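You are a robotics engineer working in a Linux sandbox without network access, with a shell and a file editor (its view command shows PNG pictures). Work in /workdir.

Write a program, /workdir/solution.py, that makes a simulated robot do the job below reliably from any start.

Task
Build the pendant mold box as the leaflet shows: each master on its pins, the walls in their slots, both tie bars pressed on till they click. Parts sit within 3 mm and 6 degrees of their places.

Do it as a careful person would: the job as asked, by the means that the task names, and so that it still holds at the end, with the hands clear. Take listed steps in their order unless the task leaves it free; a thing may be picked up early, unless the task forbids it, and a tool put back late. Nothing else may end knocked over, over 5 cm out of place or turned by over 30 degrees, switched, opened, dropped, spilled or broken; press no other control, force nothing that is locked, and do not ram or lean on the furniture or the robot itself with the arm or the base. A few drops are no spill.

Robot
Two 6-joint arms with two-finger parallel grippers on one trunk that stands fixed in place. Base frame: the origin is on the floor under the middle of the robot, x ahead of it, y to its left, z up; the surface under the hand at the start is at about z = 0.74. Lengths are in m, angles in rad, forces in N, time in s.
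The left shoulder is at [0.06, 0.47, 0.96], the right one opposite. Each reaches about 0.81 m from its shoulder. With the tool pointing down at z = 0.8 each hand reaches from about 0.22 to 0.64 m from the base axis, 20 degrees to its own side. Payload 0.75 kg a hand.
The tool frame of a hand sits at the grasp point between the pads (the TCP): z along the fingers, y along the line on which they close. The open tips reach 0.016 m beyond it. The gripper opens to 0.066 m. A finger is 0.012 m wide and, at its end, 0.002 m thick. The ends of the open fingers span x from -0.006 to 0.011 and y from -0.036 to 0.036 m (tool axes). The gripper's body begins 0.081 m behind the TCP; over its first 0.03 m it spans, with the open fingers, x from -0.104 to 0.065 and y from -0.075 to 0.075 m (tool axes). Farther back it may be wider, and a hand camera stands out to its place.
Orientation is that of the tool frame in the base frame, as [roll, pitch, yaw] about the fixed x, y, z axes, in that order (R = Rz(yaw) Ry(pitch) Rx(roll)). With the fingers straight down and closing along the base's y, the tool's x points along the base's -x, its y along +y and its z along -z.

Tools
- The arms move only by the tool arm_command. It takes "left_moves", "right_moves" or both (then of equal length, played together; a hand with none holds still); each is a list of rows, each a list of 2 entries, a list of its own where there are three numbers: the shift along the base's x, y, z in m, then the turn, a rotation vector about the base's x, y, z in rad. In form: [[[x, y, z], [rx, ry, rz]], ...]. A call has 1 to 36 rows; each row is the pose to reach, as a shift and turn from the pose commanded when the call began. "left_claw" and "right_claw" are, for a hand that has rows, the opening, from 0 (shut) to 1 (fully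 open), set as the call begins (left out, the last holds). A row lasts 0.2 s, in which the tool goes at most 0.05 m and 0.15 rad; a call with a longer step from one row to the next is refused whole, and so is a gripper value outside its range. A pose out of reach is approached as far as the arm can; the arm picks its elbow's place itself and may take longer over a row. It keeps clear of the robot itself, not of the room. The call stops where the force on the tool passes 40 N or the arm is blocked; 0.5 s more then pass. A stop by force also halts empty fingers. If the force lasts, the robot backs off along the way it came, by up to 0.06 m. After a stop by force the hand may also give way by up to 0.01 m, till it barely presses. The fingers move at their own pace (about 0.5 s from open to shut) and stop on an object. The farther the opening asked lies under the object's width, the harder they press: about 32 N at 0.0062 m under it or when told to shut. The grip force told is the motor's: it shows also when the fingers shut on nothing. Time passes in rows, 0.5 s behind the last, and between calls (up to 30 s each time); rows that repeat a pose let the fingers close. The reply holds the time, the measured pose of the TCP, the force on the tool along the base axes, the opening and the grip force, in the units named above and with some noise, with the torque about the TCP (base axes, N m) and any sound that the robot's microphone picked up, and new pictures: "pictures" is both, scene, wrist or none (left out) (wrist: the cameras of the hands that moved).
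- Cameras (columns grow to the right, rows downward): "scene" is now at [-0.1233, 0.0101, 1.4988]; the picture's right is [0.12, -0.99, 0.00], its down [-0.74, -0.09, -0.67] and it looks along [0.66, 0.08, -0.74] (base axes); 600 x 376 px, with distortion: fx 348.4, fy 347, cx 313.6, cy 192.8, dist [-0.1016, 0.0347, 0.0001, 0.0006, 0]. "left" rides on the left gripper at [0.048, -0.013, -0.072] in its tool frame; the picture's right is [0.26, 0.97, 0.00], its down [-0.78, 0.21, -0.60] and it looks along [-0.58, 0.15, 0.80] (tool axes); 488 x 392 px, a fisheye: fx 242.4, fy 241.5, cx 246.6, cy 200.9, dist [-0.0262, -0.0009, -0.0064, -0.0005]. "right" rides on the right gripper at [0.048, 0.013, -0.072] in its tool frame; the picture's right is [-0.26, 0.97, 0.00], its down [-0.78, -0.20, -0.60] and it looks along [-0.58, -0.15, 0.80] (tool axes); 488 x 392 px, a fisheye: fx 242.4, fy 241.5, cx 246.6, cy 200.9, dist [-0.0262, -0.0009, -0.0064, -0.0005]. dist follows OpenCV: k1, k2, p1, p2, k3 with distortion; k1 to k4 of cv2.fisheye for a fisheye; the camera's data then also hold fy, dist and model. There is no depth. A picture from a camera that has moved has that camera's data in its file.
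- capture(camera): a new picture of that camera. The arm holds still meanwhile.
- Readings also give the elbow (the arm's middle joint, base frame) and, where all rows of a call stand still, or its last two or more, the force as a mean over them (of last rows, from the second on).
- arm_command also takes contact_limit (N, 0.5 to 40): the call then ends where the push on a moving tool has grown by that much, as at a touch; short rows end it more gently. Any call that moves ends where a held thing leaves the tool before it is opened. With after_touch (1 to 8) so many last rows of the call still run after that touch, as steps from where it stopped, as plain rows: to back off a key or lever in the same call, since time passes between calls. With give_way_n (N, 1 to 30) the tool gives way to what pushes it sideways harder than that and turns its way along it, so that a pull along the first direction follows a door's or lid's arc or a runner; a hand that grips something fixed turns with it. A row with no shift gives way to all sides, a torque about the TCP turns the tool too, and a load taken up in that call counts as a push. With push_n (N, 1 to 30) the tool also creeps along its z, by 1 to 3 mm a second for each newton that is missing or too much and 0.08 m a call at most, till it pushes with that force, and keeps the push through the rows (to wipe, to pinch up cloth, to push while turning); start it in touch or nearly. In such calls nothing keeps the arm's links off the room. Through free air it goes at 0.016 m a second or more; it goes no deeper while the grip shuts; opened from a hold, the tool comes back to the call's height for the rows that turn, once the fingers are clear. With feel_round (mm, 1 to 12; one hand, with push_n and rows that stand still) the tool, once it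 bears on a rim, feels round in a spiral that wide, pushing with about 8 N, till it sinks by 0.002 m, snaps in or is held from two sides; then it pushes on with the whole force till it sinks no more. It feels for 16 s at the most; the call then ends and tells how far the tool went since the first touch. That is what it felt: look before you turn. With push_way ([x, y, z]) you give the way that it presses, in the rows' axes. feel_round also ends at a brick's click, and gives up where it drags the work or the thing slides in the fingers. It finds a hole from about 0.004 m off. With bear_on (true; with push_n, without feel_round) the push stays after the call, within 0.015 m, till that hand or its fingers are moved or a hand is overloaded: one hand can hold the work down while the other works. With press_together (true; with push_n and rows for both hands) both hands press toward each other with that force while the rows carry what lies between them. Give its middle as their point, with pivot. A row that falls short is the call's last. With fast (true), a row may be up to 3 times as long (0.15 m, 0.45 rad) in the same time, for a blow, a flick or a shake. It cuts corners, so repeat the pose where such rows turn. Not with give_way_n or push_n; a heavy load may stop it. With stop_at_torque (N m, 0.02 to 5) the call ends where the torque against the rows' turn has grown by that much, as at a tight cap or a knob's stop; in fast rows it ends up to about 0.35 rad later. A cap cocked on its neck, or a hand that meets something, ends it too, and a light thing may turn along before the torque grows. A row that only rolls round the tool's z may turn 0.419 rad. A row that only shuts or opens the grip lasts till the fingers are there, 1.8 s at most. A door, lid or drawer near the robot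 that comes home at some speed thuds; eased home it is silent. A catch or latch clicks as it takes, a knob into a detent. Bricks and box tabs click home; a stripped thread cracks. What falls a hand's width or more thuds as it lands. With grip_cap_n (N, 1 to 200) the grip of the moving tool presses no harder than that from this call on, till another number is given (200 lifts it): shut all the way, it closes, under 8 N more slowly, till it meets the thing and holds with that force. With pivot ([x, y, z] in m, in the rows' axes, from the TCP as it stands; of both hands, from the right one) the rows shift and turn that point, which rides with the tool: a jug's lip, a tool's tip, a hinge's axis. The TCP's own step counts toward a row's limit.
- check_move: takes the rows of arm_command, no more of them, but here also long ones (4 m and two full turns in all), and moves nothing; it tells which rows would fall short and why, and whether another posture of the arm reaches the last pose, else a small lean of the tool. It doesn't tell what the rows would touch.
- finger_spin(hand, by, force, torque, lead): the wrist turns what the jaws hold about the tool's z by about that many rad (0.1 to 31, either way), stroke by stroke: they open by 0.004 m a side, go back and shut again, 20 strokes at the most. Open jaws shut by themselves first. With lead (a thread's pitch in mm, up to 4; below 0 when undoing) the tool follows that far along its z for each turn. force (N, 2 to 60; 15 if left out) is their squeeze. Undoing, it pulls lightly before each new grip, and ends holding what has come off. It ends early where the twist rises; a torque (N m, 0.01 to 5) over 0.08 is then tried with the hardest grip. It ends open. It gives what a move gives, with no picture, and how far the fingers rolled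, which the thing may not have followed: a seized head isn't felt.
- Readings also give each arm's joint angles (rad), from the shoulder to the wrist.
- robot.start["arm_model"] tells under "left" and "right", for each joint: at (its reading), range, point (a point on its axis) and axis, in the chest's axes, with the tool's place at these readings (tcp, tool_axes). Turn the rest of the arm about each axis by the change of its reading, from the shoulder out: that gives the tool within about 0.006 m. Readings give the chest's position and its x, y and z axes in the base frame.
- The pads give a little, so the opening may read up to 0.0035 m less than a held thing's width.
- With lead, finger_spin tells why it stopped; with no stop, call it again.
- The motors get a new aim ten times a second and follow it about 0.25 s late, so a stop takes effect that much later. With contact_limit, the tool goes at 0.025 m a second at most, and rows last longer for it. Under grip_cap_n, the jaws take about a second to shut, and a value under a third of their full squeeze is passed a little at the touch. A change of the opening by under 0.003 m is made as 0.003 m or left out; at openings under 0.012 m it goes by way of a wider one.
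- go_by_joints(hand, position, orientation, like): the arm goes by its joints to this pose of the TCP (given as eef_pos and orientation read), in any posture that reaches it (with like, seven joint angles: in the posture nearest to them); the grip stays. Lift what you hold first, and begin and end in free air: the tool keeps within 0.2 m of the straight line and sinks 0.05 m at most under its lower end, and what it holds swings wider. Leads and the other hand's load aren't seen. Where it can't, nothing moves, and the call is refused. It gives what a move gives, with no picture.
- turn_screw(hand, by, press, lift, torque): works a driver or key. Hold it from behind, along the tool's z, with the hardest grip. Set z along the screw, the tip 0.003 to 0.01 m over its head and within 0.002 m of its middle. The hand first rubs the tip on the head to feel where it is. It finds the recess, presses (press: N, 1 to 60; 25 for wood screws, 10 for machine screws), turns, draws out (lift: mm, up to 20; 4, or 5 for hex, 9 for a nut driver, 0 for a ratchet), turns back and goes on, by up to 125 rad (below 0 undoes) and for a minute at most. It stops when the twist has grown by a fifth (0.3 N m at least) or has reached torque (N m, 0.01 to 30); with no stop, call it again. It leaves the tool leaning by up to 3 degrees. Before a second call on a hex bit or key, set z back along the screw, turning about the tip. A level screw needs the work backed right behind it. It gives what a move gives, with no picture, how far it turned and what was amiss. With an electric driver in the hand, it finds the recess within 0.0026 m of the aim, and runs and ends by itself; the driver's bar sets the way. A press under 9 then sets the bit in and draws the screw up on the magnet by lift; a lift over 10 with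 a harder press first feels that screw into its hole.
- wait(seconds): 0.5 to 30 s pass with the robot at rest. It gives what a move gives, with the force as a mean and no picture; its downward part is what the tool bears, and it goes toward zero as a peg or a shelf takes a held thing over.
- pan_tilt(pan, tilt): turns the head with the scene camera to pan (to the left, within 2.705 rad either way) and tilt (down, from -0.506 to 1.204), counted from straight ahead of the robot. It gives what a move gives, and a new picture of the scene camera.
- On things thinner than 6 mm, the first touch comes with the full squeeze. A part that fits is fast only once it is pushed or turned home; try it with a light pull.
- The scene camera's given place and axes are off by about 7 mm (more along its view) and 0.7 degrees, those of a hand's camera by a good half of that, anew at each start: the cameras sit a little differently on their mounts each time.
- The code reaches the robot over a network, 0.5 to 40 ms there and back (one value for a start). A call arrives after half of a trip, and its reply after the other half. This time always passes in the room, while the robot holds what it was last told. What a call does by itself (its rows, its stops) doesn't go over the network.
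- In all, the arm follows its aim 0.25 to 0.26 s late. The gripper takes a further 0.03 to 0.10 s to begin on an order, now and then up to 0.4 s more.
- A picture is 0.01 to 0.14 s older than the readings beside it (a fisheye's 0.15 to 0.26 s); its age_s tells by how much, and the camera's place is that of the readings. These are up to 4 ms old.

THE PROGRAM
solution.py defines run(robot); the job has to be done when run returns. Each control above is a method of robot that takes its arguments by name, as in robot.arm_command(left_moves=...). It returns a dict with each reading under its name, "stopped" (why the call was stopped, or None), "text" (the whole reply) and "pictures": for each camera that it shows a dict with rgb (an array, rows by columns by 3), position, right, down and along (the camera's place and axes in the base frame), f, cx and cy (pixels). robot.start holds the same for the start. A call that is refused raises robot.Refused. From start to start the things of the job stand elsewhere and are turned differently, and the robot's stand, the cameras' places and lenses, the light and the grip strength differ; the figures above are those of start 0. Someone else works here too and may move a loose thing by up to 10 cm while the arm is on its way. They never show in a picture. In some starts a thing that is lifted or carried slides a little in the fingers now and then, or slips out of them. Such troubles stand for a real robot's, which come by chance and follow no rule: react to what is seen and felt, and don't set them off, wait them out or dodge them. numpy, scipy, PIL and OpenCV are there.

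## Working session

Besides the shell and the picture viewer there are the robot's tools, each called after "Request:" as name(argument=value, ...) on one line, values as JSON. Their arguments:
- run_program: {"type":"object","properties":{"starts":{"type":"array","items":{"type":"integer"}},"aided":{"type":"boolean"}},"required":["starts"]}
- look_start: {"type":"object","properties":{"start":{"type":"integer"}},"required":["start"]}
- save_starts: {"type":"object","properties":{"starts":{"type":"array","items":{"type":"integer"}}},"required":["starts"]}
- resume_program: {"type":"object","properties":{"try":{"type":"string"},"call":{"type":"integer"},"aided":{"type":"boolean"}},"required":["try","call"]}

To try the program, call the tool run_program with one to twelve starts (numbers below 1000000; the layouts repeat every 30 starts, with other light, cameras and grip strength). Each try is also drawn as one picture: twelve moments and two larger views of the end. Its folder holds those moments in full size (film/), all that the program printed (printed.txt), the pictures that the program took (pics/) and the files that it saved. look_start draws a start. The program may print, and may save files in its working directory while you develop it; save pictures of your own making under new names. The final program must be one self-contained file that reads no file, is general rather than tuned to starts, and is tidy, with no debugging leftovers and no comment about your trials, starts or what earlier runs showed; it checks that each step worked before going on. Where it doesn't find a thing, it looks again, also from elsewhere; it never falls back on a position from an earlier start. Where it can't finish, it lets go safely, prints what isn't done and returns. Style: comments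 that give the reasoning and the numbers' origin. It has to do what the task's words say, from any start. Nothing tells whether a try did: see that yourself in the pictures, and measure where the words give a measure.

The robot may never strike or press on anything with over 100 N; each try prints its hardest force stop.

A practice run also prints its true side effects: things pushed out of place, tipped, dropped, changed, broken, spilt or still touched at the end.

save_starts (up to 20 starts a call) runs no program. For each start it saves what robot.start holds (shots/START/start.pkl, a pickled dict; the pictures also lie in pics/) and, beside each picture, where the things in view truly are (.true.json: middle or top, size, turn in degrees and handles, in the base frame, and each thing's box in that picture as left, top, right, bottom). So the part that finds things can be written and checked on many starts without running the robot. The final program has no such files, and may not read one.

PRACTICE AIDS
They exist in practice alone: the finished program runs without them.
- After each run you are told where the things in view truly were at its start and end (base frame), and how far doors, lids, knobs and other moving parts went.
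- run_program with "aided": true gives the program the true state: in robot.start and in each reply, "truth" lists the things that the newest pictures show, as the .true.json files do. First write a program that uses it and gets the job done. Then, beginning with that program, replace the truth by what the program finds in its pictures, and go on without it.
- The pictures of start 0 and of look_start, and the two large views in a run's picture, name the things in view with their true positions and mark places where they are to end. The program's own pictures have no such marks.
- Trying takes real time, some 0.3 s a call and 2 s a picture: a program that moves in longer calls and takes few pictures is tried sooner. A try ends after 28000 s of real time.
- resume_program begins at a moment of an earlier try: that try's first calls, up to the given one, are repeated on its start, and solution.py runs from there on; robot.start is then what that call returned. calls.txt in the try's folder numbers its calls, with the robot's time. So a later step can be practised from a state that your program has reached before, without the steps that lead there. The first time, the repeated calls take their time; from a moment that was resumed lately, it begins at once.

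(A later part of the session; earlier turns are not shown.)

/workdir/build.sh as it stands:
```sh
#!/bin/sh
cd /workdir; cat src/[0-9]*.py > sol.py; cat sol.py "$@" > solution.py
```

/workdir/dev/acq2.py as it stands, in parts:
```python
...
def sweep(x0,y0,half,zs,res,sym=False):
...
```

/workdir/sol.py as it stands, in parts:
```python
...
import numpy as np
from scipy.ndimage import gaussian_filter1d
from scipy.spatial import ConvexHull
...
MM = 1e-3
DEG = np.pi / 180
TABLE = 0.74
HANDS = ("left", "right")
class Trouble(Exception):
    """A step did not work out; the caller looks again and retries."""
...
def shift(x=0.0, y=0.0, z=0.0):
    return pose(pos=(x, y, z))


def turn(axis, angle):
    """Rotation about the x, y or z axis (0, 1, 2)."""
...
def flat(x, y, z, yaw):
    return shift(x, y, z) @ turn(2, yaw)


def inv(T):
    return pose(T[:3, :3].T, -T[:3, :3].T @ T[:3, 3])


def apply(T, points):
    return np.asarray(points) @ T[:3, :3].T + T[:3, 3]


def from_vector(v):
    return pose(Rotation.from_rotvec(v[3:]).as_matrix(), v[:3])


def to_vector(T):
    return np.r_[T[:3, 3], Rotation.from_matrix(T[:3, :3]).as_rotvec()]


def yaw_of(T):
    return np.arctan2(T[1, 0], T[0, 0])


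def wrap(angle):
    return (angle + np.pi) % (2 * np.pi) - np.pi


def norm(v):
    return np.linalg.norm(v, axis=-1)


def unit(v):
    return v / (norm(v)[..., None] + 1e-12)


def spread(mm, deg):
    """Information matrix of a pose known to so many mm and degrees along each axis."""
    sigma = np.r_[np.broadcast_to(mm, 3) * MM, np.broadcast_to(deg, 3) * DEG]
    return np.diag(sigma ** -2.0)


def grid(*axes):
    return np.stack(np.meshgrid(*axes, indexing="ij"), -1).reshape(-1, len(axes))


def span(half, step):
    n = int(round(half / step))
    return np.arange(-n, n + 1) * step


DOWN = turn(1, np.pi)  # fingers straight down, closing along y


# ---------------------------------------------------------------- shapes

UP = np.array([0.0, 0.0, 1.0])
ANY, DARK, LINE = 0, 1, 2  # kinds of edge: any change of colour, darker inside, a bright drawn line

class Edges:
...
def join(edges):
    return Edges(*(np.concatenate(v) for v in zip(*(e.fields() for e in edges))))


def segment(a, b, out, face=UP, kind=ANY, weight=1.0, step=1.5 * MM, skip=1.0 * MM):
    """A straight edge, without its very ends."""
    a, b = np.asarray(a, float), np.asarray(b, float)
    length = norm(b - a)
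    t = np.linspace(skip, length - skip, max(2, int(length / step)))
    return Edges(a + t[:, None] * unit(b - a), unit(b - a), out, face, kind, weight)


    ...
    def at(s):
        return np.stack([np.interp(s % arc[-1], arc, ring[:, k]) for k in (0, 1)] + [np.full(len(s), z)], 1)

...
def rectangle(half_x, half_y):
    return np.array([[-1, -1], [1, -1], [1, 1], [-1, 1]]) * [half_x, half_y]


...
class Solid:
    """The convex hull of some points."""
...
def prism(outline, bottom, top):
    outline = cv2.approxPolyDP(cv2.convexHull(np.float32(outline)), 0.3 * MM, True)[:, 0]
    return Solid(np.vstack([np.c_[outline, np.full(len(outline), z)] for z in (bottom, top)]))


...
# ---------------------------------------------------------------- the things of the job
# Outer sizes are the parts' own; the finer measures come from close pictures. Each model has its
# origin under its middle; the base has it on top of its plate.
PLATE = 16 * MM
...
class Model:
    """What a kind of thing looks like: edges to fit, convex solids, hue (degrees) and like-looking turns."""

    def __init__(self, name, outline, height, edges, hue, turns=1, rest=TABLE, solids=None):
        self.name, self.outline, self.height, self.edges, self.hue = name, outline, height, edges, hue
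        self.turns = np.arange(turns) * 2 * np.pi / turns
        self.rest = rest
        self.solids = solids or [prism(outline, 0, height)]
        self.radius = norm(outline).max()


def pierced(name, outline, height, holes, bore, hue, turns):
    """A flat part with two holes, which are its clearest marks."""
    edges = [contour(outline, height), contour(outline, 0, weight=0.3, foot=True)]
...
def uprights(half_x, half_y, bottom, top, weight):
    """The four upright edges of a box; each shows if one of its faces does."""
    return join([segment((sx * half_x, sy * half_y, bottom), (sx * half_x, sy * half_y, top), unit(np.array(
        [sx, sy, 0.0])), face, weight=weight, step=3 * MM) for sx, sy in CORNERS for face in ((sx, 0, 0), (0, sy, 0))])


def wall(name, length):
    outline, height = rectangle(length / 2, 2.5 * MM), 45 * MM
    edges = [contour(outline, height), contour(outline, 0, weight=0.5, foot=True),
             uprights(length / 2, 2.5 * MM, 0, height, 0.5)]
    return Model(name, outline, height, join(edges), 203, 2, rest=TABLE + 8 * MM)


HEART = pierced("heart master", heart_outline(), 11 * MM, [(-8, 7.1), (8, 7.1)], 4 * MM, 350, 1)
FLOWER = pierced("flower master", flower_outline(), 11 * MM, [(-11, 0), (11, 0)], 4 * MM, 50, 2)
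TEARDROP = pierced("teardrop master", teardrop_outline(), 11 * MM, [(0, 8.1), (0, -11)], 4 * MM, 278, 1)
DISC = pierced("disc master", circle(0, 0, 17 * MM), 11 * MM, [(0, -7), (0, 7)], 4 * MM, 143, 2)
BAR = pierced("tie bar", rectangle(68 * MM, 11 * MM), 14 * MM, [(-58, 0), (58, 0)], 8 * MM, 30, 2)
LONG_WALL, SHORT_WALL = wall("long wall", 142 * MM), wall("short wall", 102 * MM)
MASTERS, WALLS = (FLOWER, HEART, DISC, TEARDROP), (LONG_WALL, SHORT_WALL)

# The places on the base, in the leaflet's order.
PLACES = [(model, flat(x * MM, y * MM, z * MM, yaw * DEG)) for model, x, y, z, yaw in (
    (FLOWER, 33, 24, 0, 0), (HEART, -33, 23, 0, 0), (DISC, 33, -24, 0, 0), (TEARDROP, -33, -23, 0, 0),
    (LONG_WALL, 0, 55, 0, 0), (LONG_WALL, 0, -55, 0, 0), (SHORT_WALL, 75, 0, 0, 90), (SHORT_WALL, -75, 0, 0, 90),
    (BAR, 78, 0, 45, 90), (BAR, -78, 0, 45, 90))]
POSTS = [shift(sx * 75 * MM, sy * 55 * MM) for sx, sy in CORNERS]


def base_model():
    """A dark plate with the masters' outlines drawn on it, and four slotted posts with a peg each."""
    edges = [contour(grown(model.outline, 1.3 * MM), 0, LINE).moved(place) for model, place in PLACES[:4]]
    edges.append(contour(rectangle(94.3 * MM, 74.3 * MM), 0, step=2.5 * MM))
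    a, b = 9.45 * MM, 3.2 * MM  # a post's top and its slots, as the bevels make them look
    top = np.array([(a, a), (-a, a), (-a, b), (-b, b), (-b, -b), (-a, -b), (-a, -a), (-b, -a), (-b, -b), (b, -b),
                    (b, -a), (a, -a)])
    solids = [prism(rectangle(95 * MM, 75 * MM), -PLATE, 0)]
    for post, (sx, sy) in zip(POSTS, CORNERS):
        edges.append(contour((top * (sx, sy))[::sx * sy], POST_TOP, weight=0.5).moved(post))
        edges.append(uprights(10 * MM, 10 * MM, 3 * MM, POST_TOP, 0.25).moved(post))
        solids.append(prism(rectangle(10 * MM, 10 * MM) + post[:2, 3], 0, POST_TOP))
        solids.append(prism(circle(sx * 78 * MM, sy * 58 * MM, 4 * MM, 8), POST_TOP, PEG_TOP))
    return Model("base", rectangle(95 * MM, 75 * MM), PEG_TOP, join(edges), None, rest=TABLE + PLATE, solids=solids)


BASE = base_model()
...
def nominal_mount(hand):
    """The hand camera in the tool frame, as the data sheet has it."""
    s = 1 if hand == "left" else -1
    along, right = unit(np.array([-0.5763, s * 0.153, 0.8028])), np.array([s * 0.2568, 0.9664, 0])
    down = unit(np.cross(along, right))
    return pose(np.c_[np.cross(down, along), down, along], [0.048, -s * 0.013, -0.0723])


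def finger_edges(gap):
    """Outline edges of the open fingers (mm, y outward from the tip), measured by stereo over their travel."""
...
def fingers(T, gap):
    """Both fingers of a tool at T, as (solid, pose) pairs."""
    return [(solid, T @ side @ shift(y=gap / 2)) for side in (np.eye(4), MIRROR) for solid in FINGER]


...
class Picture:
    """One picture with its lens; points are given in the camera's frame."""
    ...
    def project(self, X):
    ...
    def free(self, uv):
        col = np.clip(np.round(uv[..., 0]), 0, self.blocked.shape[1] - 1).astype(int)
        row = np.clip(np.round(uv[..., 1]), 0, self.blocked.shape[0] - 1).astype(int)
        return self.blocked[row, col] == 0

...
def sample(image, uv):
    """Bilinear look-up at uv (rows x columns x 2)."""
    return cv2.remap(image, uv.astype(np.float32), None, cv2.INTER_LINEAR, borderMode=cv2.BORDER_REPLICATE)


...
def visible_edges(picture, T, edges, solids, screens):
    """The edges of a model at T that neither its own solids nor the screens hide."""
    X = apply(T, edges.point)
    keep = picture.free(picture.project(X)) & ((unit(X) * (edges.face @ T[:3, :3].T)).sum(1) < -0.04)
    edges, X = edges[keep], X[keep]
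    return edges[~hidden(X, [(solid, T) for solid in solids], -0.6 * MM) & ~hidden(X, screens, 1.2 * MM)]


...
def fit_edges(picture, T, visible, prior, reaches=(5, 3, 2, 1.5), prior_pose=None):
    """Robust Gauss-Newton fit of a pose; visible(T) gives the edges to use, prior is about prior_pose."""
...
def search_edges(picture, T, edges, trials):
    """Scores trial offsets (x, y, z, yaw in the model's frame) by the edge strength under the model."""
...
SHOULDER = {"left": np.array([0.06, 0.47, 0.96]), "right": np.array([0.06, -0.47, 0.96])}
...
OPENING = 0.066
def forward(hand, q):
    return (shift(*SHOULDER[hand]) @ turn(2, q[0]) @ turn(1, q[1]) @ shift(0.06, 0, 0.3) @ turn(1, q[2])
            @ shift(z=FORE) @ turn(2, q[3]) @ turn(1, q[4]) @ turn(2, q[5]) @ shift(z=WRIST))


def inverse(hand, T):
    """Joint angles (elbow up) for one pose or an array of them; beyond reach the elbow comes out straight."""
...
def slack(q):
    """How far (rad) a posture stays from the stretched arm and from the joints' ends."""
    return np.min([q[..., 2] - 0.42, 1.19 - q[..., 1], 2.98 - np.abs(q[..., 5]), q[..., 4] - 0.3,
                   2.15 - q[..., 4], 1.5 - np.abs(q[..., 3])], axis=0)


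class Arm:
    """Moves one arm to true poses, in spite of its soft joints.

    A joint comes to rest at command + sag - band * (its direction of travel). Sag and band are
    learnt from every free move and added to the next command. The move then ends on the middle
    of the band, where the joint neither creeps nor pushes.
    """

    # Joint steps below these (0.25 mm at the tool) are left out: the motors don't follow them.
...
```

View /workdir/v/m1.png

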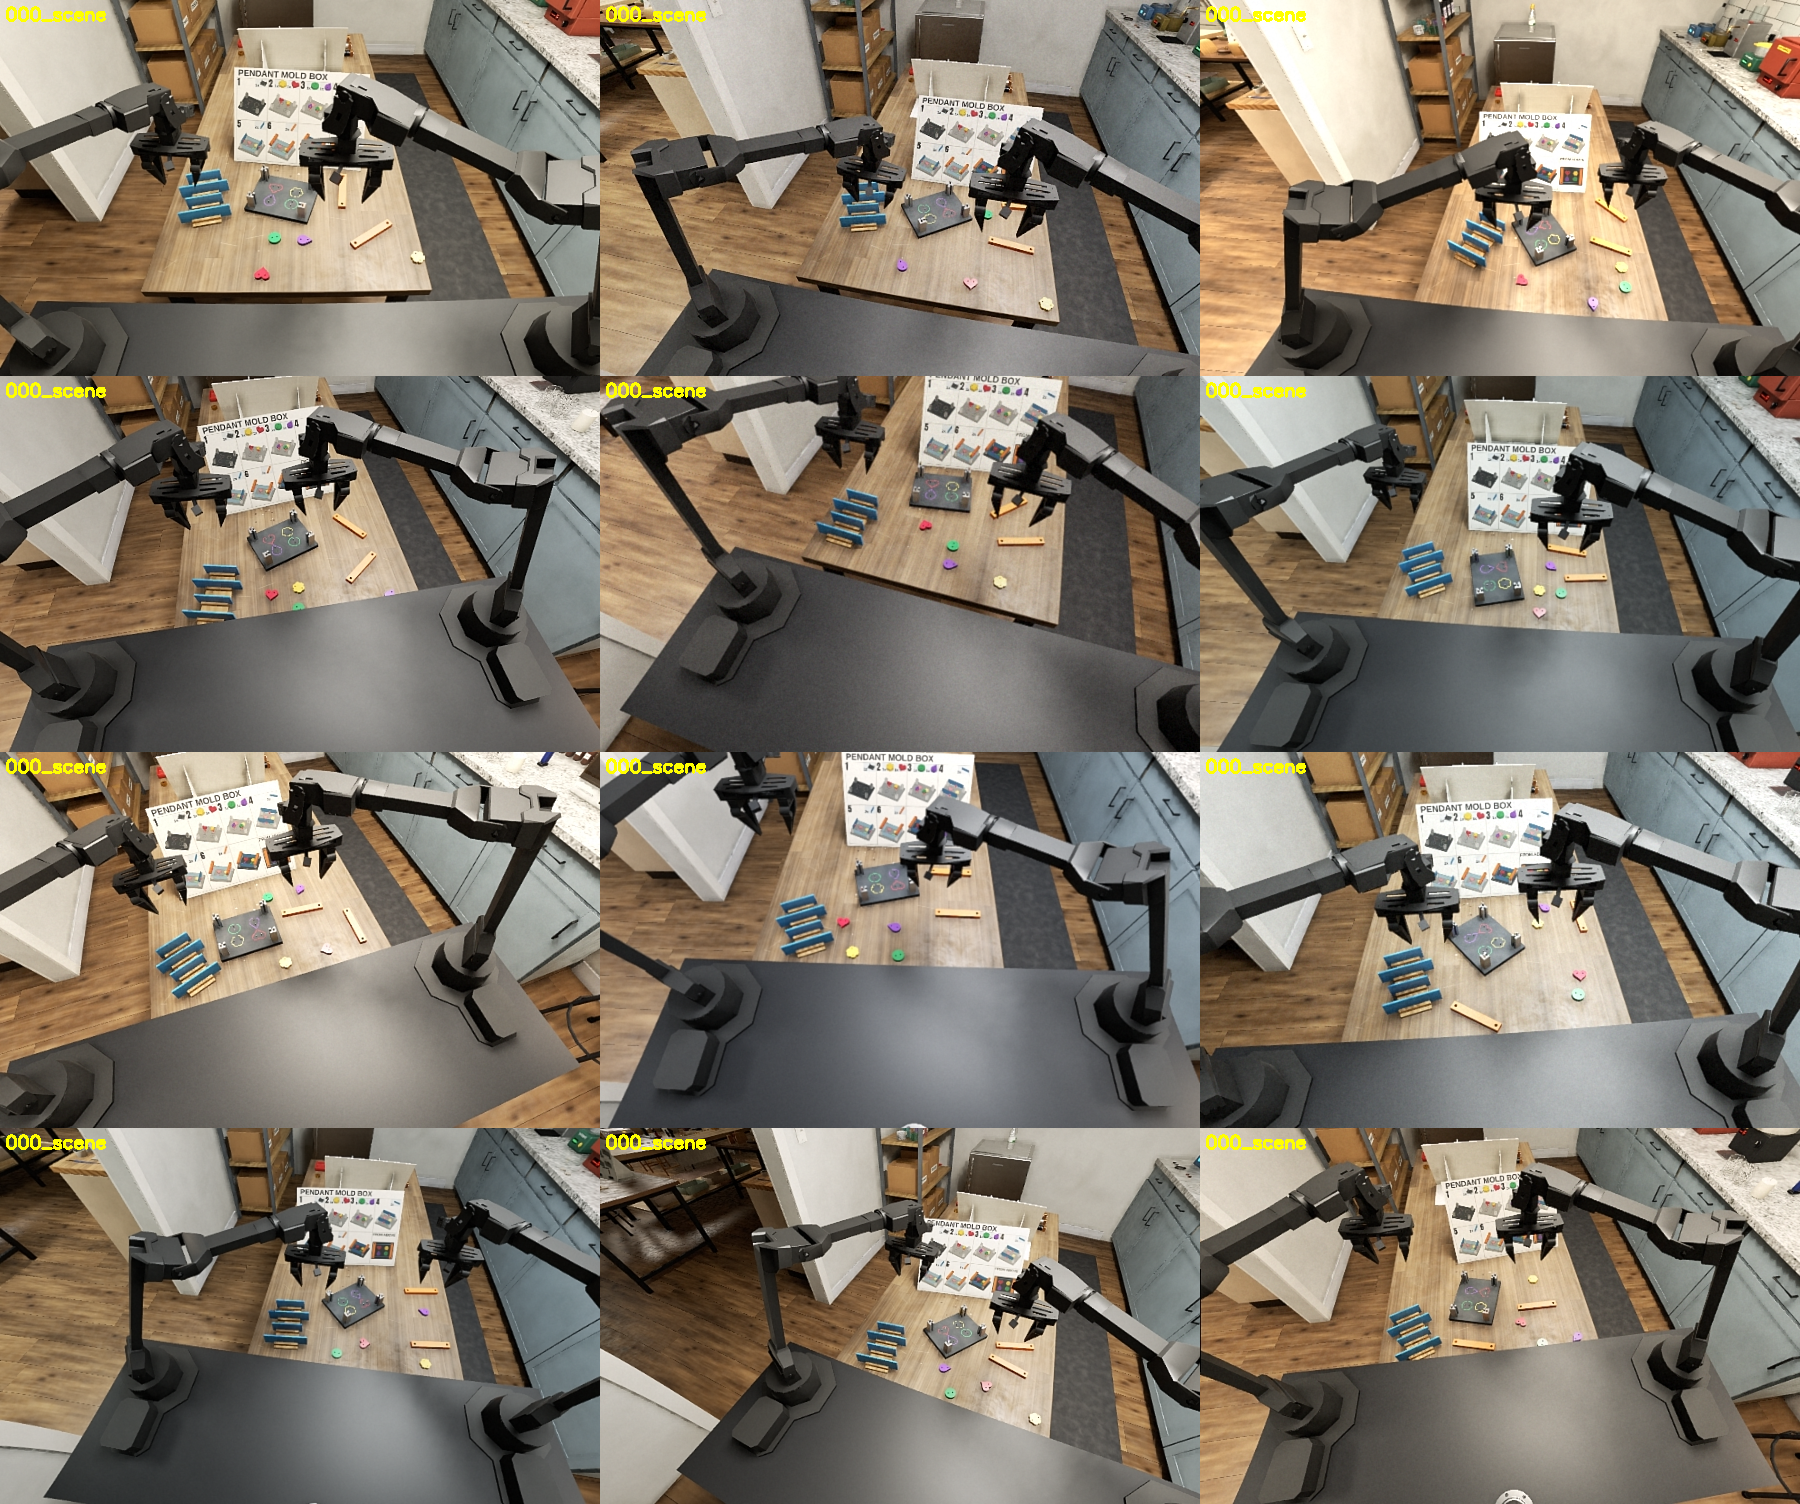

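View /workdir/v/m2.png

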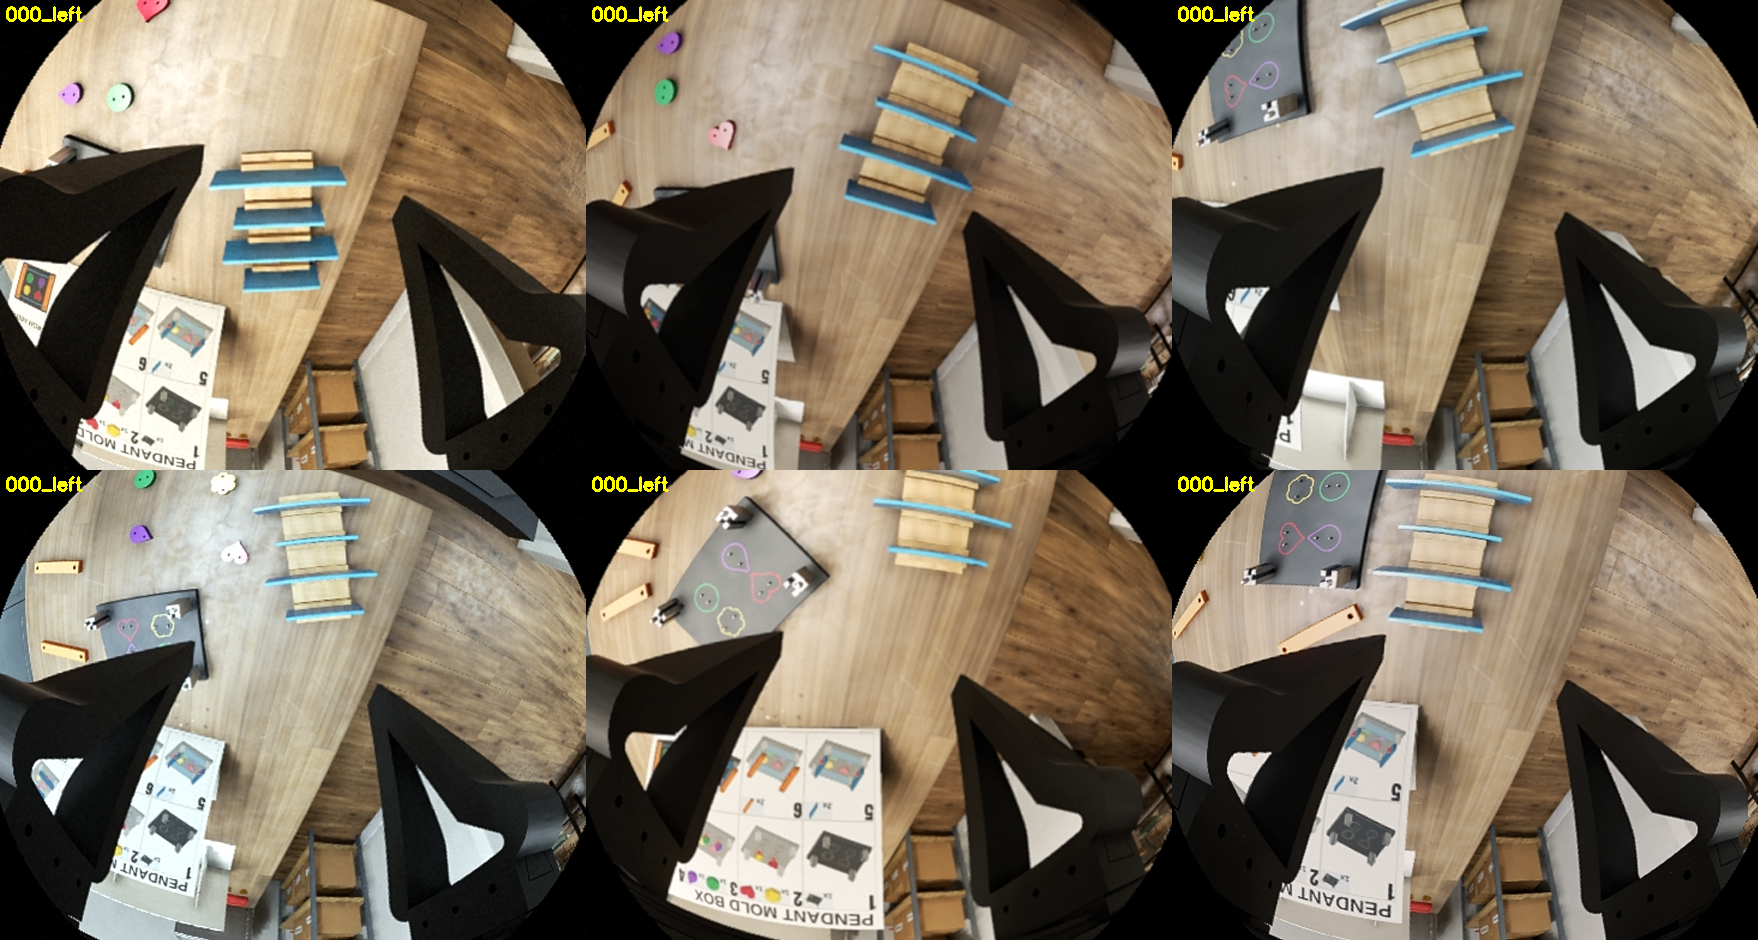

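```bash
cd /workdir && python - <<'E'
import re
p='src/1b_parts.py';s=open(p).read()
s=s.replace('''    """What a kind of thing looks like: edges to fit, convex solids, hue (degrees) and like-looking turns."""

    def __init__(self, name, outline, height, edges, hue, turns=1, rest=TABLE, solids=None):
        self.name, self.outline, self.height, self.edges, self.hue = name, outline, height, edges, hue
        self.turns = np.arange(turns) * 2 * np.pi / turns
        self.rest = rest
        self.solids = solids or [prism(outline, 0, height)]
        self.radius = norm(outline).max()
''','''    """What a kind of thing looks like: edges to fit, convex solids, hue (degrees) and like-looking turns.

    Its origin rests at the height `rest`; the finder goes by its edges that lie `level` above that.
    """

    def __init__(self, name, outline, height, edges, hue=None, turns=1, rest=TABLE, level=None, solids=None):
        self.name, self.outline, self.height, self.edges, self.hue = name, outline, height, edges, hue
        self.turns = np.arange(turns) * 2 * np.pi / turns
        self.rest, self.level = rest, height if level is None else level
        self.solids = solids or [prism(outline, 0, height)]
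        self.radius = norm(outline).max()
''')
a=s.index('def wall(');b=s.index('HEART = ')
s=s[:a]+'''def wall(name, length):
    """Its short ends have more points for their length: they alone tell where it is lengthwise."""
    x, y, height = length / 2, 2.5 * MM, 45 * MM
    edges = [uprights(x, y, 0, height, 1.0)]
    for s in (1, -1):
        edges += [segment((-x, s * y, height), (x, s * y, height), (0, s, 0), step=3 * MM),
                  segment((-x, s * y, 0), (x, s * y, 0), (0, s, 0), (0, s, 0), weight=0.5, step=4 * MM),
                  segment((s * x, -y, height), (s * x, y, height), (s, 0, 0), weight=1.5, step=0.6 * MM)]
    return Model(name, rectangle(x, y), height, join(edges), 203, 2)


def leaflet_model(half=0.21, back=0.145, height=0.265, depth=0.193):
    """A board that leans back on a prop; its origin is the middle of its foot."""
    corners = np.array([(-half, 0, 0), (half, 0, 0), (half, back, height), (-half, back, height)])
    face = unit(np.array([0, -height, back]))
    edges = [segment(a, b, np.cross(unit(b - a), face), face, step=8 * MM)
             for a, b in zip(corners, np.roll(corners, -1, 0))]
    wedge = Solid(np.vstack([corners, corners[:2] + (0, depth, 0)]))
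    return Model("leaflet", rectangle(half, depth / 2) + (0, depth / 2), height, join(edges), level=0, solids=[wedge])


'''+s[b:]
s=s.replace('''MASTERS, WALLS = (FLOWER, HEART, DISC, TEARDROP), (LONG_WALL, SHORT_WALL)
''','''MASTERS, WALLS = (FLOWER, HEART, DISC, TEARDROP), (LONG_WALL, SHORT_WALL)
LEAFLET = leaflet_model()
# Wood on wood shows badly, so the rack is seen by the walls that stand in it.
RACK = Model("rack", rectangle(40 * MM, 95 * MM), 19 * MM, HEART.edges[:0], level=53 * MM)
RACK_SEATS = [(model, shift(0, y * MM, 8 * MM)) for model, y in zip(WALLS * 2, (-75, -25, 25, 75))]
# The robot's own platform overhangs the table's near edge.
PLATFORM = (prism(rectangle(0.3, 0.6), TABLE, 0.833), shift(x=0.175 - 0.3))
''')
s=s.replace('''join(edges), None, rest=TABLE + PLATE, solids=solids)''','''join(edges), rest=TABLE + PLATE, level=0,
                 solids=solids)''')
open(p,'w').write(s)

p='src/2_vision.py';s=open(p).read()
s=s.replace('''    """The edges of a model at T that neither its own solids nor the screens hide."""''','''    """The edges of a model at T that neither its own solids (with poses in its frame) nor the screens hide."""''')
s=s.replace("[(solid, T) for solid in solids], -0.6 * MM)","[(solid, T @ S) for solid, S in solids], -0.6 * MM)")
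s+='''def sweep(picture, T, edges, cover):
    """The best pose near T on a grid two pixels fine that takes in 2.5 standard deviations."""
    edges = edges[::len(edges) // 90 + 1]
    eye, radius = inv(T)[:3, 3], norm(edges.point[:, :2]).max()
    distance = norm(eye - edges.point.mean(0))
    ray = unit(eye - edges.point.mean(0))
    step = 2 * distance / picture.focal[0]
    # A change of height is tried along the line of sight, where it only changes the size.
    mix = np.array([[1, 0, ray[0], 0], [0, 1, ray[1], 0], [0, 0, ray[2], 0], [0, 0, 0, 1]])
    back = np.linalg.pinv(mix) @ np.eye(6)[[0, 1, 2, 5]]
    halves = 2.5 * np.sqrt(np.diag(back @ cover @ back.T))
    steps = step * np.array([1, 1, distance / radius, 1 / radius])
    steps *= max(np.prod(2 * halves / steps + 1) / 20000, 1) ** 0.25
    trials = grid(*map(span, halves, steps)) @ mix.T
    return T @ flat(*trials[search_edges(picture, T, edges, trials).argmax()])


def locate(picture, T, cover, edges, solids, screens):
    """Fits a shape that is expected at T with this covariance."""
    def visible(at):
        return visible_edges(picture, at, edges, solids, screens)

    shown = visible(T)
    start = sweep(picture, T, shown, cover) if len(shown) >= 8 else T
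    return fit_edges(picture, start, visible, np.linalg.inv(cover), prior_pose=T)


def hue_fits(picture, T, model):
    """Whether the top has the model's hue; glare turns a top almost white, and then it can't tell."""
    if model.hue is None:
        return True
    inside = np.c_[0.7 * model.outline, np.full(len(model.outline), model.height)]
    colour = np.median(sample(picture.smooth, picture.project(apply(T, inside))[None])[0], 0)
    hue, saturation, _ = cv2.cvtColor(np.float32([[colour]]), cv2.COLOR_RGB2HSV)[0, 0]
    return saturation < 0.22 or abs(wrap((hue - model.hue) * DEG)) < 40 * DEG


def likely_poses(picture, camera, edges, height, yaws, centre, half, count, pixel=2 * MM):
    """Where level edges at this height match best: rows of x, y, yaw, in a box round centre.

    The picture is laid flat at that height. An edge is written as its strength times
    exp(2i * direction), so that one correlation for each yaw scores every place.
    """
    xs, ys = (c + span(h, pixel) for c, h in zip(centre, half))
    X = apply(inv(camera), np.c_[grid(xs, ys), np.full(len(xs) * len(ys), height)]).reshape(len(xs), len(ys), 3)
    uv = picture.project(X)
    soft = cv2.GaussianBlur(sample(picture.smooth, uv), (0, 0), 0.8)
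    gx, gy = np.gradient(soft, axis=(0, 1))
    field = ((gx + 1j * gy) ** 2).sum(2)
    strength = np.sqrt(np.abs(field)) + 1e-6
    field = np.complex64(field / strength ** 2 * np.minimum(strength / 12, 1) * picture.free(uv))
    shape = [fft.next_fast_len(n + int(norm(edges.point[:, :2]).max() / pixel)) for n in field.shape]
    spectrum = fft.fft2(field, shape)
    best, best_yaw = np.zeros(field.shape, np.float32), np.zeros(field.shape)
    for yaw in yaws:
        turned = edges.moved(turn(2, yaw))
        template = np.zeros(shape, np.complex64)
        np.add.at(template, tuple(np.round(turned.point[:, :2] / pixel).astype(int).T),
                  (turned.out[:, 0] + 1j * turned.out[:, 1]) ** 2 / len(edges))
        score = fft.ifft2(spectrum * fft.fft2(template).conj()).real[:len(xs), :len(ys)]
        best_yaw[score > best] = yaw
        best = np.maximum(best, score)
    i, j = np.nonzero((best == cv2.dilate(best, np.ones((11, 11)))) & (best > 0.25))
    order = np.argsort(-best[i, j])[:count]
    return np.c_[xs[i], ys[j], best_yaw[i, j]][order]


'''
open(p,'w').write(s)
p='src/0_head.py';s=open(p).read()
s=s.replace("from scipy.ndimage","from scipy import fft\nfrom scipy.ndimage")
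s=s.replace('''DOWN = turn(1, np.pi)  # fingers straight down, closing along y
''','''DOWN = turn(1, np.pi)  # fingers straight down, closing along y


def hand_pose(x, y, z, heading, pitch=0.0, roll=0.0):
    """Fingers down; the hand camera looks toward the heading, and a negative pitch swings the fingers that way."""
    return flat(x, y, z, heading) @ DOWN @ turn(1, pitch) @ turn(0, roll)
''')
open(p,'w').write(s)

p='src/3_arm.py';s=open(p).read()
a=s.index('class Arm:')
s=s[:a]+'''class Head:
    """The scene camera; its offset is a small move in its own frame."""

    name, held = "scene", None

    def __init__(self, offset, slots):
        self.offset, self.slots, self.pose = offset, slots, np.eye(4)

    def camera(self):
        return self.pose @ from_vector(self.offset)


class Arm:
    """Moves one arm to true poses, in spite of its soft joints.

    A joint comes to rest short of its command by its friction band, and the whole arm sags. Bands
    and sag are learnt from every free move and added to the next command. A move ends with the
    command in the middle of the bands, where the joints neither creep nor push.
    """

    # Joint steps below these (0.25 mm at the tool) are left out: the motors don't follow them.
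    LEAST = np.array([0.5, 0.5, 0.7, 1.2, 1.2, 2.0]) * 1e-3
    SCATTER = np.array([1.0, 1.0, 1.5, 4, 4, 3]) * 1e-3  # of one arrival, in m and rad

    def __init__(self, robot, name, offset, slots):
        self.robot, self.name = robot, name
        self.offset, self.slots = offset, slots  # true less read joint angles; the Map keeps them up to date
        self.mount, self.glances = nominal_mount(name), []
        self.held, self.q, self.travel, self.heard = None, None, 0.0, ""
        self.sag, self.band = np.zeros(6), np.array([4.2, 10.5, 5.8, 2, 3, 5.4]) * 1e-3
        self.doubt = np.diag(np.r_[[6] * 3, [15] * 3, 0.3 * self.band / 1e-3] * 1e-3) ** 2
        self.read(robot.start)
        self.command = self.reading

    def read(self, reply):
        R = Rotation.from_euler("xyz", reply[self.name + "_orientation"]).as_matrix()
        self.reading = pose(R, reply[self.name + "_eef_pos"])
        q = inverse(self.name, self.reading)
        self.travel += 0 if self.q is None else norm(q - self.q)
        self.q, self.gap = q, reply[self.name + "_finger_gap"]
        self.force = np.array(reply[self.name + "_wrist_force"])

    def tool(self):
        return forward(self.name, self.q + self.offset)

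    def camera(self):
        return self.tool() @ self.mount

    def calibrate(self, data):
        """Finds how the camera sits on the hand from the open fingers; a mean of pictures blurs the rest away."""
        self.glances.append(data["rgb"].astype(np.float32))
        picture, nominal = Picture(dict(data, rgb=np.mean(self.glances, 0))), nominal_mount(self.name)
        edges = finger_edges(self.gap).moved(inv(nominal))
        edges = edges[picture.free(picture.project(edges.point))]
        trials = grid(span(6 * MM, MM), span(6 * MM, MM), span(15 * MM, 1.5 * MM), [0])
        start = flat(*trials[search_edges(picture, np.eye(4), edges[::2], trials).argmax()])
        fit = fit_edges(picture, start, lambda T: edges, spread([2.2, 2.2, 4.6], 0.4), prior_pose=np.eye(4))
        if fit.share > 0.5:
            self.mount = nominal @ inv(fit.T)

    def aim(self, q):
        """The command that holds these joint readings against gravity."""
        weight = np.array([0, 0.028 * norm(forward(self.name, q)[:2, 3] - SHOULDER[self.name][:2]),
                           0.04 * np.sin(q[1] + q[2]) - 0.03, 0, 0, 0])
        return nudged(forward(self.name, q - weight), -self.sag)

    def send(self, commands, **options):
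        """Plays commanded poses, a call for each 30; tells whether they all ran."""
        for first in range(0, len(commands), 30):
            part = commands[first:first + 30]
            rows = [change(self.command, T).reshape(2, 3).tolist() for T in part]
            reply = self.robot.arm_command(**{self.name + "_moves": rows}, **options)
            self.read(reply)
            self.heard += reply["text"]
            if reply["stopped"] or "as far as the arm can" in reply["text"]:
                self.command = self.reading  # the robot has done the same
                self.doubt[:6, :6] += np.diag(3 * self.SCATTER) ** 2
                return False
            self.command = part[-1]
        return True

    def path(self, start, end, step):
        """Joint angles along a straight line, slow at both ends."""
        a, b = forward(self.name, start)[:3, 3], forward(self.name, end)[:3, 3]
        turning = max(np.abs(end - start).max(), abs(end[0] - start[0] - end[5] + start[5]))
        count = int(np.ceil(1.25 * max(norm(b - a) / step, turning / 0.1, 0.1)))
        t = np.arange(1, count + 1) / count
        return [inverse(self.name, pose(forward(self.name, start + s * (end - start))[:3, :3], a + s * (b - a)))
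                for s in t - np.sin(2 * np.pi * t) / (8 * np.pi)]

    def follow(self, targets, step=0.03, free=True, start=None, **options):
        """Goes through true tool poses. With free, nothing is touched and the arrival teaches the friction."""
        ends = [inverse(self.name, T) for T in targets]
        if slack(np.array(ends)).min() < -0.06:
            raise Trouble("a pose is out of the %s arm's reach" % self.name)
        start = self.q if start is None else inverse(self.name, start) - self.offset
        ends = [q - self.offset for q in ends]
        mark, way, commands = start, np.zeros(6), []
        for q in sum((self.path(a, b, step) for a, b in zip([start] + ends, ends)), []):
            moved = np.abs(q - mark) > self.LEAST
            way, mark = np.where(moved, np.sign(q - mark), way), np.where(moved, q, mark)
            commands.append(self.aim(q + self.band * way))
        done = self.send(commands + [commands[-1]] * 2 + [self.aim(ends[-1])] * free, **options)
        self.doubt[:6, :6] += np.diag(2 * self.SCATTER) ** 2 * min(norm(ends[-1] - start) + 0.02, 1)
        if done and free:
            self.learn(ends[-1], way)
        return done

    def learn(self, q, way):
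        """One Kalman step on the sag and the bands, from how the arrival missed."""
        wanted = forward(self.name, q)
        J = np.array([change(wanted, forward(self.name, q + 1e-5 * v)) * 1e5 for v in np.eye(6)]).T
        H, idle = np.c_[np.eye(6), -J * way], J * self.band * (way == 0)
        gain = self.doubt @ H.T @ np.linalg.inv(H @ self.doubt @ H.T + np.diag(self.SCATTER ** 2) + idle @ idle.T)
        step = gain @ change(wanted, self.reading)
        self.sag, self.band = self.sag + step[:6], np.clip(self.band + step[6:], 0, 0.03)
        self.doubt -= gain @ H @ self.doubt

    def miss(self, target):
        """Distance from a pose, with turns counted at 50 mm."""
        error = change(self.tool(), target)
        return np.hypot(norm(error[:3]), 0.05 * norm(error[3:]))

    def move(self, *targets, step=0.03, within=4 * MM, **options):
        """A free move, touched up till it ends close enough."""
        for _ in range(4):
            if not self.follow(targets, step, **options):
                raise Trouble("the %s arm was stopped on its way" % self.name)
            if self.miss(targets[-1]) < within:
                break
            targets = targets[-1:]

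    def claw(self, gap):
        return {self.name + "_claw": float(np.clip(gap / OPENING, 0, 1))}

    def grip(self, gap):
        self.send([self.command] * 4, **self.claw(gap))


'''
open(p,'w').write(s)
p='src/0_head.py';s=open(p).read()
s=s.replace('''def yaw_of(T):''','''def change(A, B):
    """Shift and turn from pose A to pose B, along the outer frame's axes."""
    return np.r_[B[:3, 3] - A[:3, 3], to_vector(B @ inv(A))[3:]]


def nudged(T, v):
    return pose(from_vector(v)[:3, :3] @ T[:3, :3], T[:3, 3] + v[:3])


def yaw_of(T):''')
open(p,'w').write(s)
E
cat > src/4_map.py <<'E'
# ---------------------------------------------------------------- the map of the table

class Thing:
    """One thing of the job: loose on the table, or carried at its seat by the base, the rack or a hand."""

    def __init__(self, model, slots):
        self.model, self.slots = model, slots
        self.known, self.carrier, self.seat = False, None, None


class View:
    """A picture, the eye that took it, and the things that it has confirmed."""

    def __init__(self, data, eye):
        self.picture, self.eye, self.seen = Picture(data), eye, set()


class Map:
    """One Kalman filter over the errors of both arms and the head and x, y and yaw of every thing.

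    Each sighting corrects the arm as well as the thing, so that right after a look the hand's pose
    and the poses of the things near it agree, whatever the motors read.
    """

    ARM_ERROR = np.array([15, 15, 15, 30, 30, 45]) * 1e-3  # joint readings: 2 to 6 degrees at the tool
    FLOOR = np.linalg.inv(spread(0.15, 0.15))  # what the models themselves may be off by
    TABLE_BOX = (0.45, 0.03), (0.32, 0.46)  # centre and half size of all that the hands can reach

    def __init__(self, robot):
        self.robot = robot
        models = [LEAFLET, BASE, RACK, *MASTERS, BAR, BAR] + [model for model, _ in RACK_SEATS]
        self.things = [Thing(model, 18 + 3 * k + np.arange(3)) for k, model in enumerate(models)]
        self.leaflet, self.base, self.rack = self.things[:3]
        for wall_thing, (_, seat) in zip(self.things[-4:], RACK_SEATS):
            wall_thing.carrier, wall_thing.seat = self.rack, seat
        self.x = np.zeros(18 + 3 * len(models))
        self.P = np.zeros((len(self.x),) * 2)
        self.P[:18, :18] = np.diag(np.r_[self.ARM_ERROR, self.ARM_ERROR, 0.007, 0.007, 0.012, [0.7 * DEG] * 3] ** 2)
        self.left, self.right = (Arm(robot, name, self.x[k:k + 6], k + np.arange(6)) for name, k in zip(HANDS, (0, 6)))
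        self.head = Head(self.x[12:18], 12 + np.arange(6))
        for arm in (self.left, self.right):
            arm.calibrate(robot.start["pictures"][arm.name])

    def pose(self, thing):
        if thing.carrier is None:
            x, y, yaw = self.x[thing.slots]
            return flat(x, y, thing.model.rest, yaw)
        return (thing.carrier.tool() if isinstance(thing.carrier, Arm) else self.pose(thing.carrier)) @ thing.seat

    def put(self, thing, T, mm, deg):
        """Forgets what was known of a thing; it now lies loose about here."""
        thing.known, thing.carrier = True, None
        self.x[thing.slots] = T[0, 3], T[1, 3], yaw_of(T)
        self.P[thing.slots] = self.P[:, thing.slots] = 0
        self.P[thing.slots, thing.slots] = np.array([mm * MM, mm * MM, deg * DEG]) ** 2

    def loose(self):
        return [thing for thing in self.things if thing.carrier is None]

    def load(self, carrier):
        return [thing for thing in self.things if thing.carrier is carrier]

    def missing(self):
        return [thing for thing in self.loose() if not thing.known]

    def shape(self, thing):
        """Edges and solids of a thing with all that it carries; edges that the load covers are left out."""
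        edges, solids = [thing.model.edges], [(solid, np.eye(4)) for solid in thing.model.solids]
        for part in self.load(thing):
            edges[0] = edges[0][part.model.solids[0].distance(apply(inv(part.seat), edges[0].point)) > 2.5 * MM]
            edges.append(part.model.edges.moved(part.seat))
            solids.append((part.model.solids[0], part.seat))
        return join(edges), solids

    def solids(self, *without):
        """The platform and all that stands on the table, as (solid, pose) pairs."""
        result = [PLATFORM]
        for thing in self.loose():
            if thing.known:
                result += [(solid, self.pose(part)) for part in [thing] + self.load(thing) if part not in without
                           for solid in part.model.solids]
        return result

    def screens(self, eye, thing):
        """What may hide a thing from an eye, in the camera's frame."""
        result = self.solids(thing, *self.load(thing))
        for arm in (self.left, self.right):
            result += fingers(arm.tool(), arm.gap)
            if arm.held not in (None, thing):
                result.append((arm.held.model.solids[0], self.pose(arm.held)))
        back = inv(eye.camera())
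        return [(solid, back @ T) for solid, T in result]

    def expect(self, eye, thing):
        """A thing's pose in the camera's frame, and how that depends on the state."""
        T = inv(eye.camera()) @ self.pose(thing)
        H = np.zeros((6, len(self.x)))
        for k in (*eye.slots, *thing.slots):
            self.x[k] += 1e-5
            H[:, k] = to_vector(inv(eye.camera() @ T) @ self.pose(thing)) * 1e5
            self.x[k] -= 1e-5
        return T, H

    def observe(self, view, thing):
        """Fits a thing where it is expected and learns from it. Gives None if too little of it is in view."""
        edges, solids = self.shape(thing)
        T, H = self.expect(view.eye, thing)
        screens = self.screens(view.eye, thing)
        if len(visible_edges(view.picture, T, edges, solids, screens)) < max(0.25 * len(edges), 30):
            return None
        cover = H @ self.P @ H.T + self.FLOOR
        fit = locate(view.picture, T, cover, edges, solids, screens)
        moved, prior = to_vector(inv(T) @ fit.T), np.linalg.inv(cover)
        if fit.share < (0.5 if thing is self.base else 0.62) or moved @ prior @ moved > 40:
            return False
        gain = self.P @ H.T @ prior
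        self.x += gain @ moved
        self.P -= gain @ (cover - np.linalg.inv(fit.info + prior)) @ gain.T
        view.seen.add(thing)
        return True

    def find(self, view, thing, centre, half):
        """Looks for a thing anywhere in a box of the table; tells whether it was found."""
        model, camera = thing.model, view.eye.camera()
        edges, solids = self.shape(thing)
        screens = self.screens(view.eye, thing)
        level = edges[(np.abs(edges.point[:, 2] - model.level) < 0.1 * MM) & (edges.kind != LINE)]
        turns = 2 if thing is self.base else len(model.turns)  # the base's outline alone looks the same both ways
        count = int(np.ceil(2 * np.pi / turns * model.radius / (5 * MM)))
        yaws = np.arange(count) * 2 * np.pi / turns / count
        if thing is self.leaflet:
            yaws = span(30 * DEG, 1.5 * DEG) - np.pi / 2  # it faces the robot
        cover = np.linalg.inv(spread([25 if thing is self.leaflet else 3, 3, 8], [1.5, 1.5, 0.2 / model.radius]))
        best = None
        for x, y, yaw in likely_poses(view.picture, camera, level, model.rest + model.level, yaws, centre, half, 12):
            for other in (0, np.pi)[:2 if thing is self.base else 1]:
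                T = inv(camera) @ flat(x, y, model.rest, yaw + other)
                if len(visible_edges(view.picture, T, edges, solids, screens)) < 0.35 * len(edges):
                    continue
                fit = locate(view.picture, T, cover, edges, solids, screens)
                if (fit.share > (0.6 if model.hue is None else 0.75) and hue_fits(view.picture, fit.T, model)
                        and not self.taken(thing, camera @ fit.T) and (best is None or fit.count > best.count)):
                    best = fit
        if best is not None:
            found = camera @ best.T
            self.put(thing, found, 1, 0.5)
            self.anchor(view.eye, thing)
            self.observe(view, thing)
            view.seen.add(thing)
        return best is not None

    def anchor(self, eye, thing):
        """Makes a thing that was just put down by this eye's reckoning share that eye's errors."""
        _, H = self.expect(eye, thing)
        share = np.eye(len(self.x))
        share[np.ix_(thing.slots, eye.slots)] = -np.linalg.pinv(H[:, thing.slots]) @ H[:, eye.slots]
        self.P = share @ self.P @ share.T

    def taken(self, thing, T):
        return any(other.known and other is not thing and norm(self.pose(other)[:2, 3] - T[:2, 3]) < 18 * MM
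                   for other in self.loose())

    def capture(self, eye):
        data = self.robot.capture(camera=eye.name)["pictures"][eye.name]
        if eye is self.head:
            eye.pose = Picture(data).pose
        else:
            # The readings' error changes with the posture, by about 0.4 degrees a joint over one radian.
            self.P[eye.slots, eye.slots] += 7e-3 ** 2 * min(eye.travel, 2) + 0.5e-3 ** 2
            eye.travel = 0
            if eye.gap > 0.98 * OPENING and len(eye.glances) < 5:
                eye.calibrate(data)
        return View(data, eye)

    def look(self, eye, near=0.33):
        """Takes a picture and brings the map up to date for all that lies near enough to be judged."""
        view = self.capture(eye)
        for thing in self.loose():
            where = self.pose(thing)[:3, 3]
            if thing.known and thing is not self.leaflet and norm(where - eye.camera()[:3, 3]) < near:
                if self.observe(view, thing) is False:
                    self.find(view, thing, where[:2], (0.13, 0.13))  # it may have been moved, by up to 10 cm
        for thing in self.missing():
            if eye is not self.head or thing.model.hue is None:  # the head sees the parts too small
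                self.find(view, thing, *self.TABLE_BOX)
        return view


E
cat > dev/survey.py <<'E'
import pickle
def run(robot):
    m=Map(robot);out=[]
    def shot(eye):
        d=robot.capture(camera=eye.name)['pictures'][eye.name];out.append((eye.name,d,None if eye is m.head else eye.q))
    park=lambda a,s:a.move(hand_pose(.30,s*.44,1.04,0),within=1)
    park(m.left,1);park(m.right,-1)
    robot.pan_tilt(pan=0,tilt=.87);shot(m.head)
    for a,s in ((m.left,1),(m.right,-1)):
        for X,Y,Z,hd,p in ((.29,.17,.98,0,0),(.46,.19,.98,0,-10)):
            T=hand_pose(X,s*Y,Z,s*hd*DEG,p*DEG);e=[]
            for k in range(3): a.move(T,within=1);e.append(a.miss(T)*1000)
            print(a.name,np.round(e,1),(a.sag*1000).round(1),(a.band*1000).round(1));shot(a)
        park(a,s)
    pickle.dump((robot.start,out),open('log.pkl','wb'))
E
./build.sh dev/survey.py && python -c "
from sol import *
print(hand_pose(0,0,0,0,-.2)[:3,2], [slack(inverse('left',hand_pose(*a))) for a in ((.3,.44,1.04,0),(.29,.17,.98,0),(.46,.19,.98,0,-.17))])"
```

```text
[ 0.19866933  0.         -0.98006658] [np.float64(0.6475983346824821), np.float64(0.82596110946656), np.float64(0.8224011022527938)]
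```

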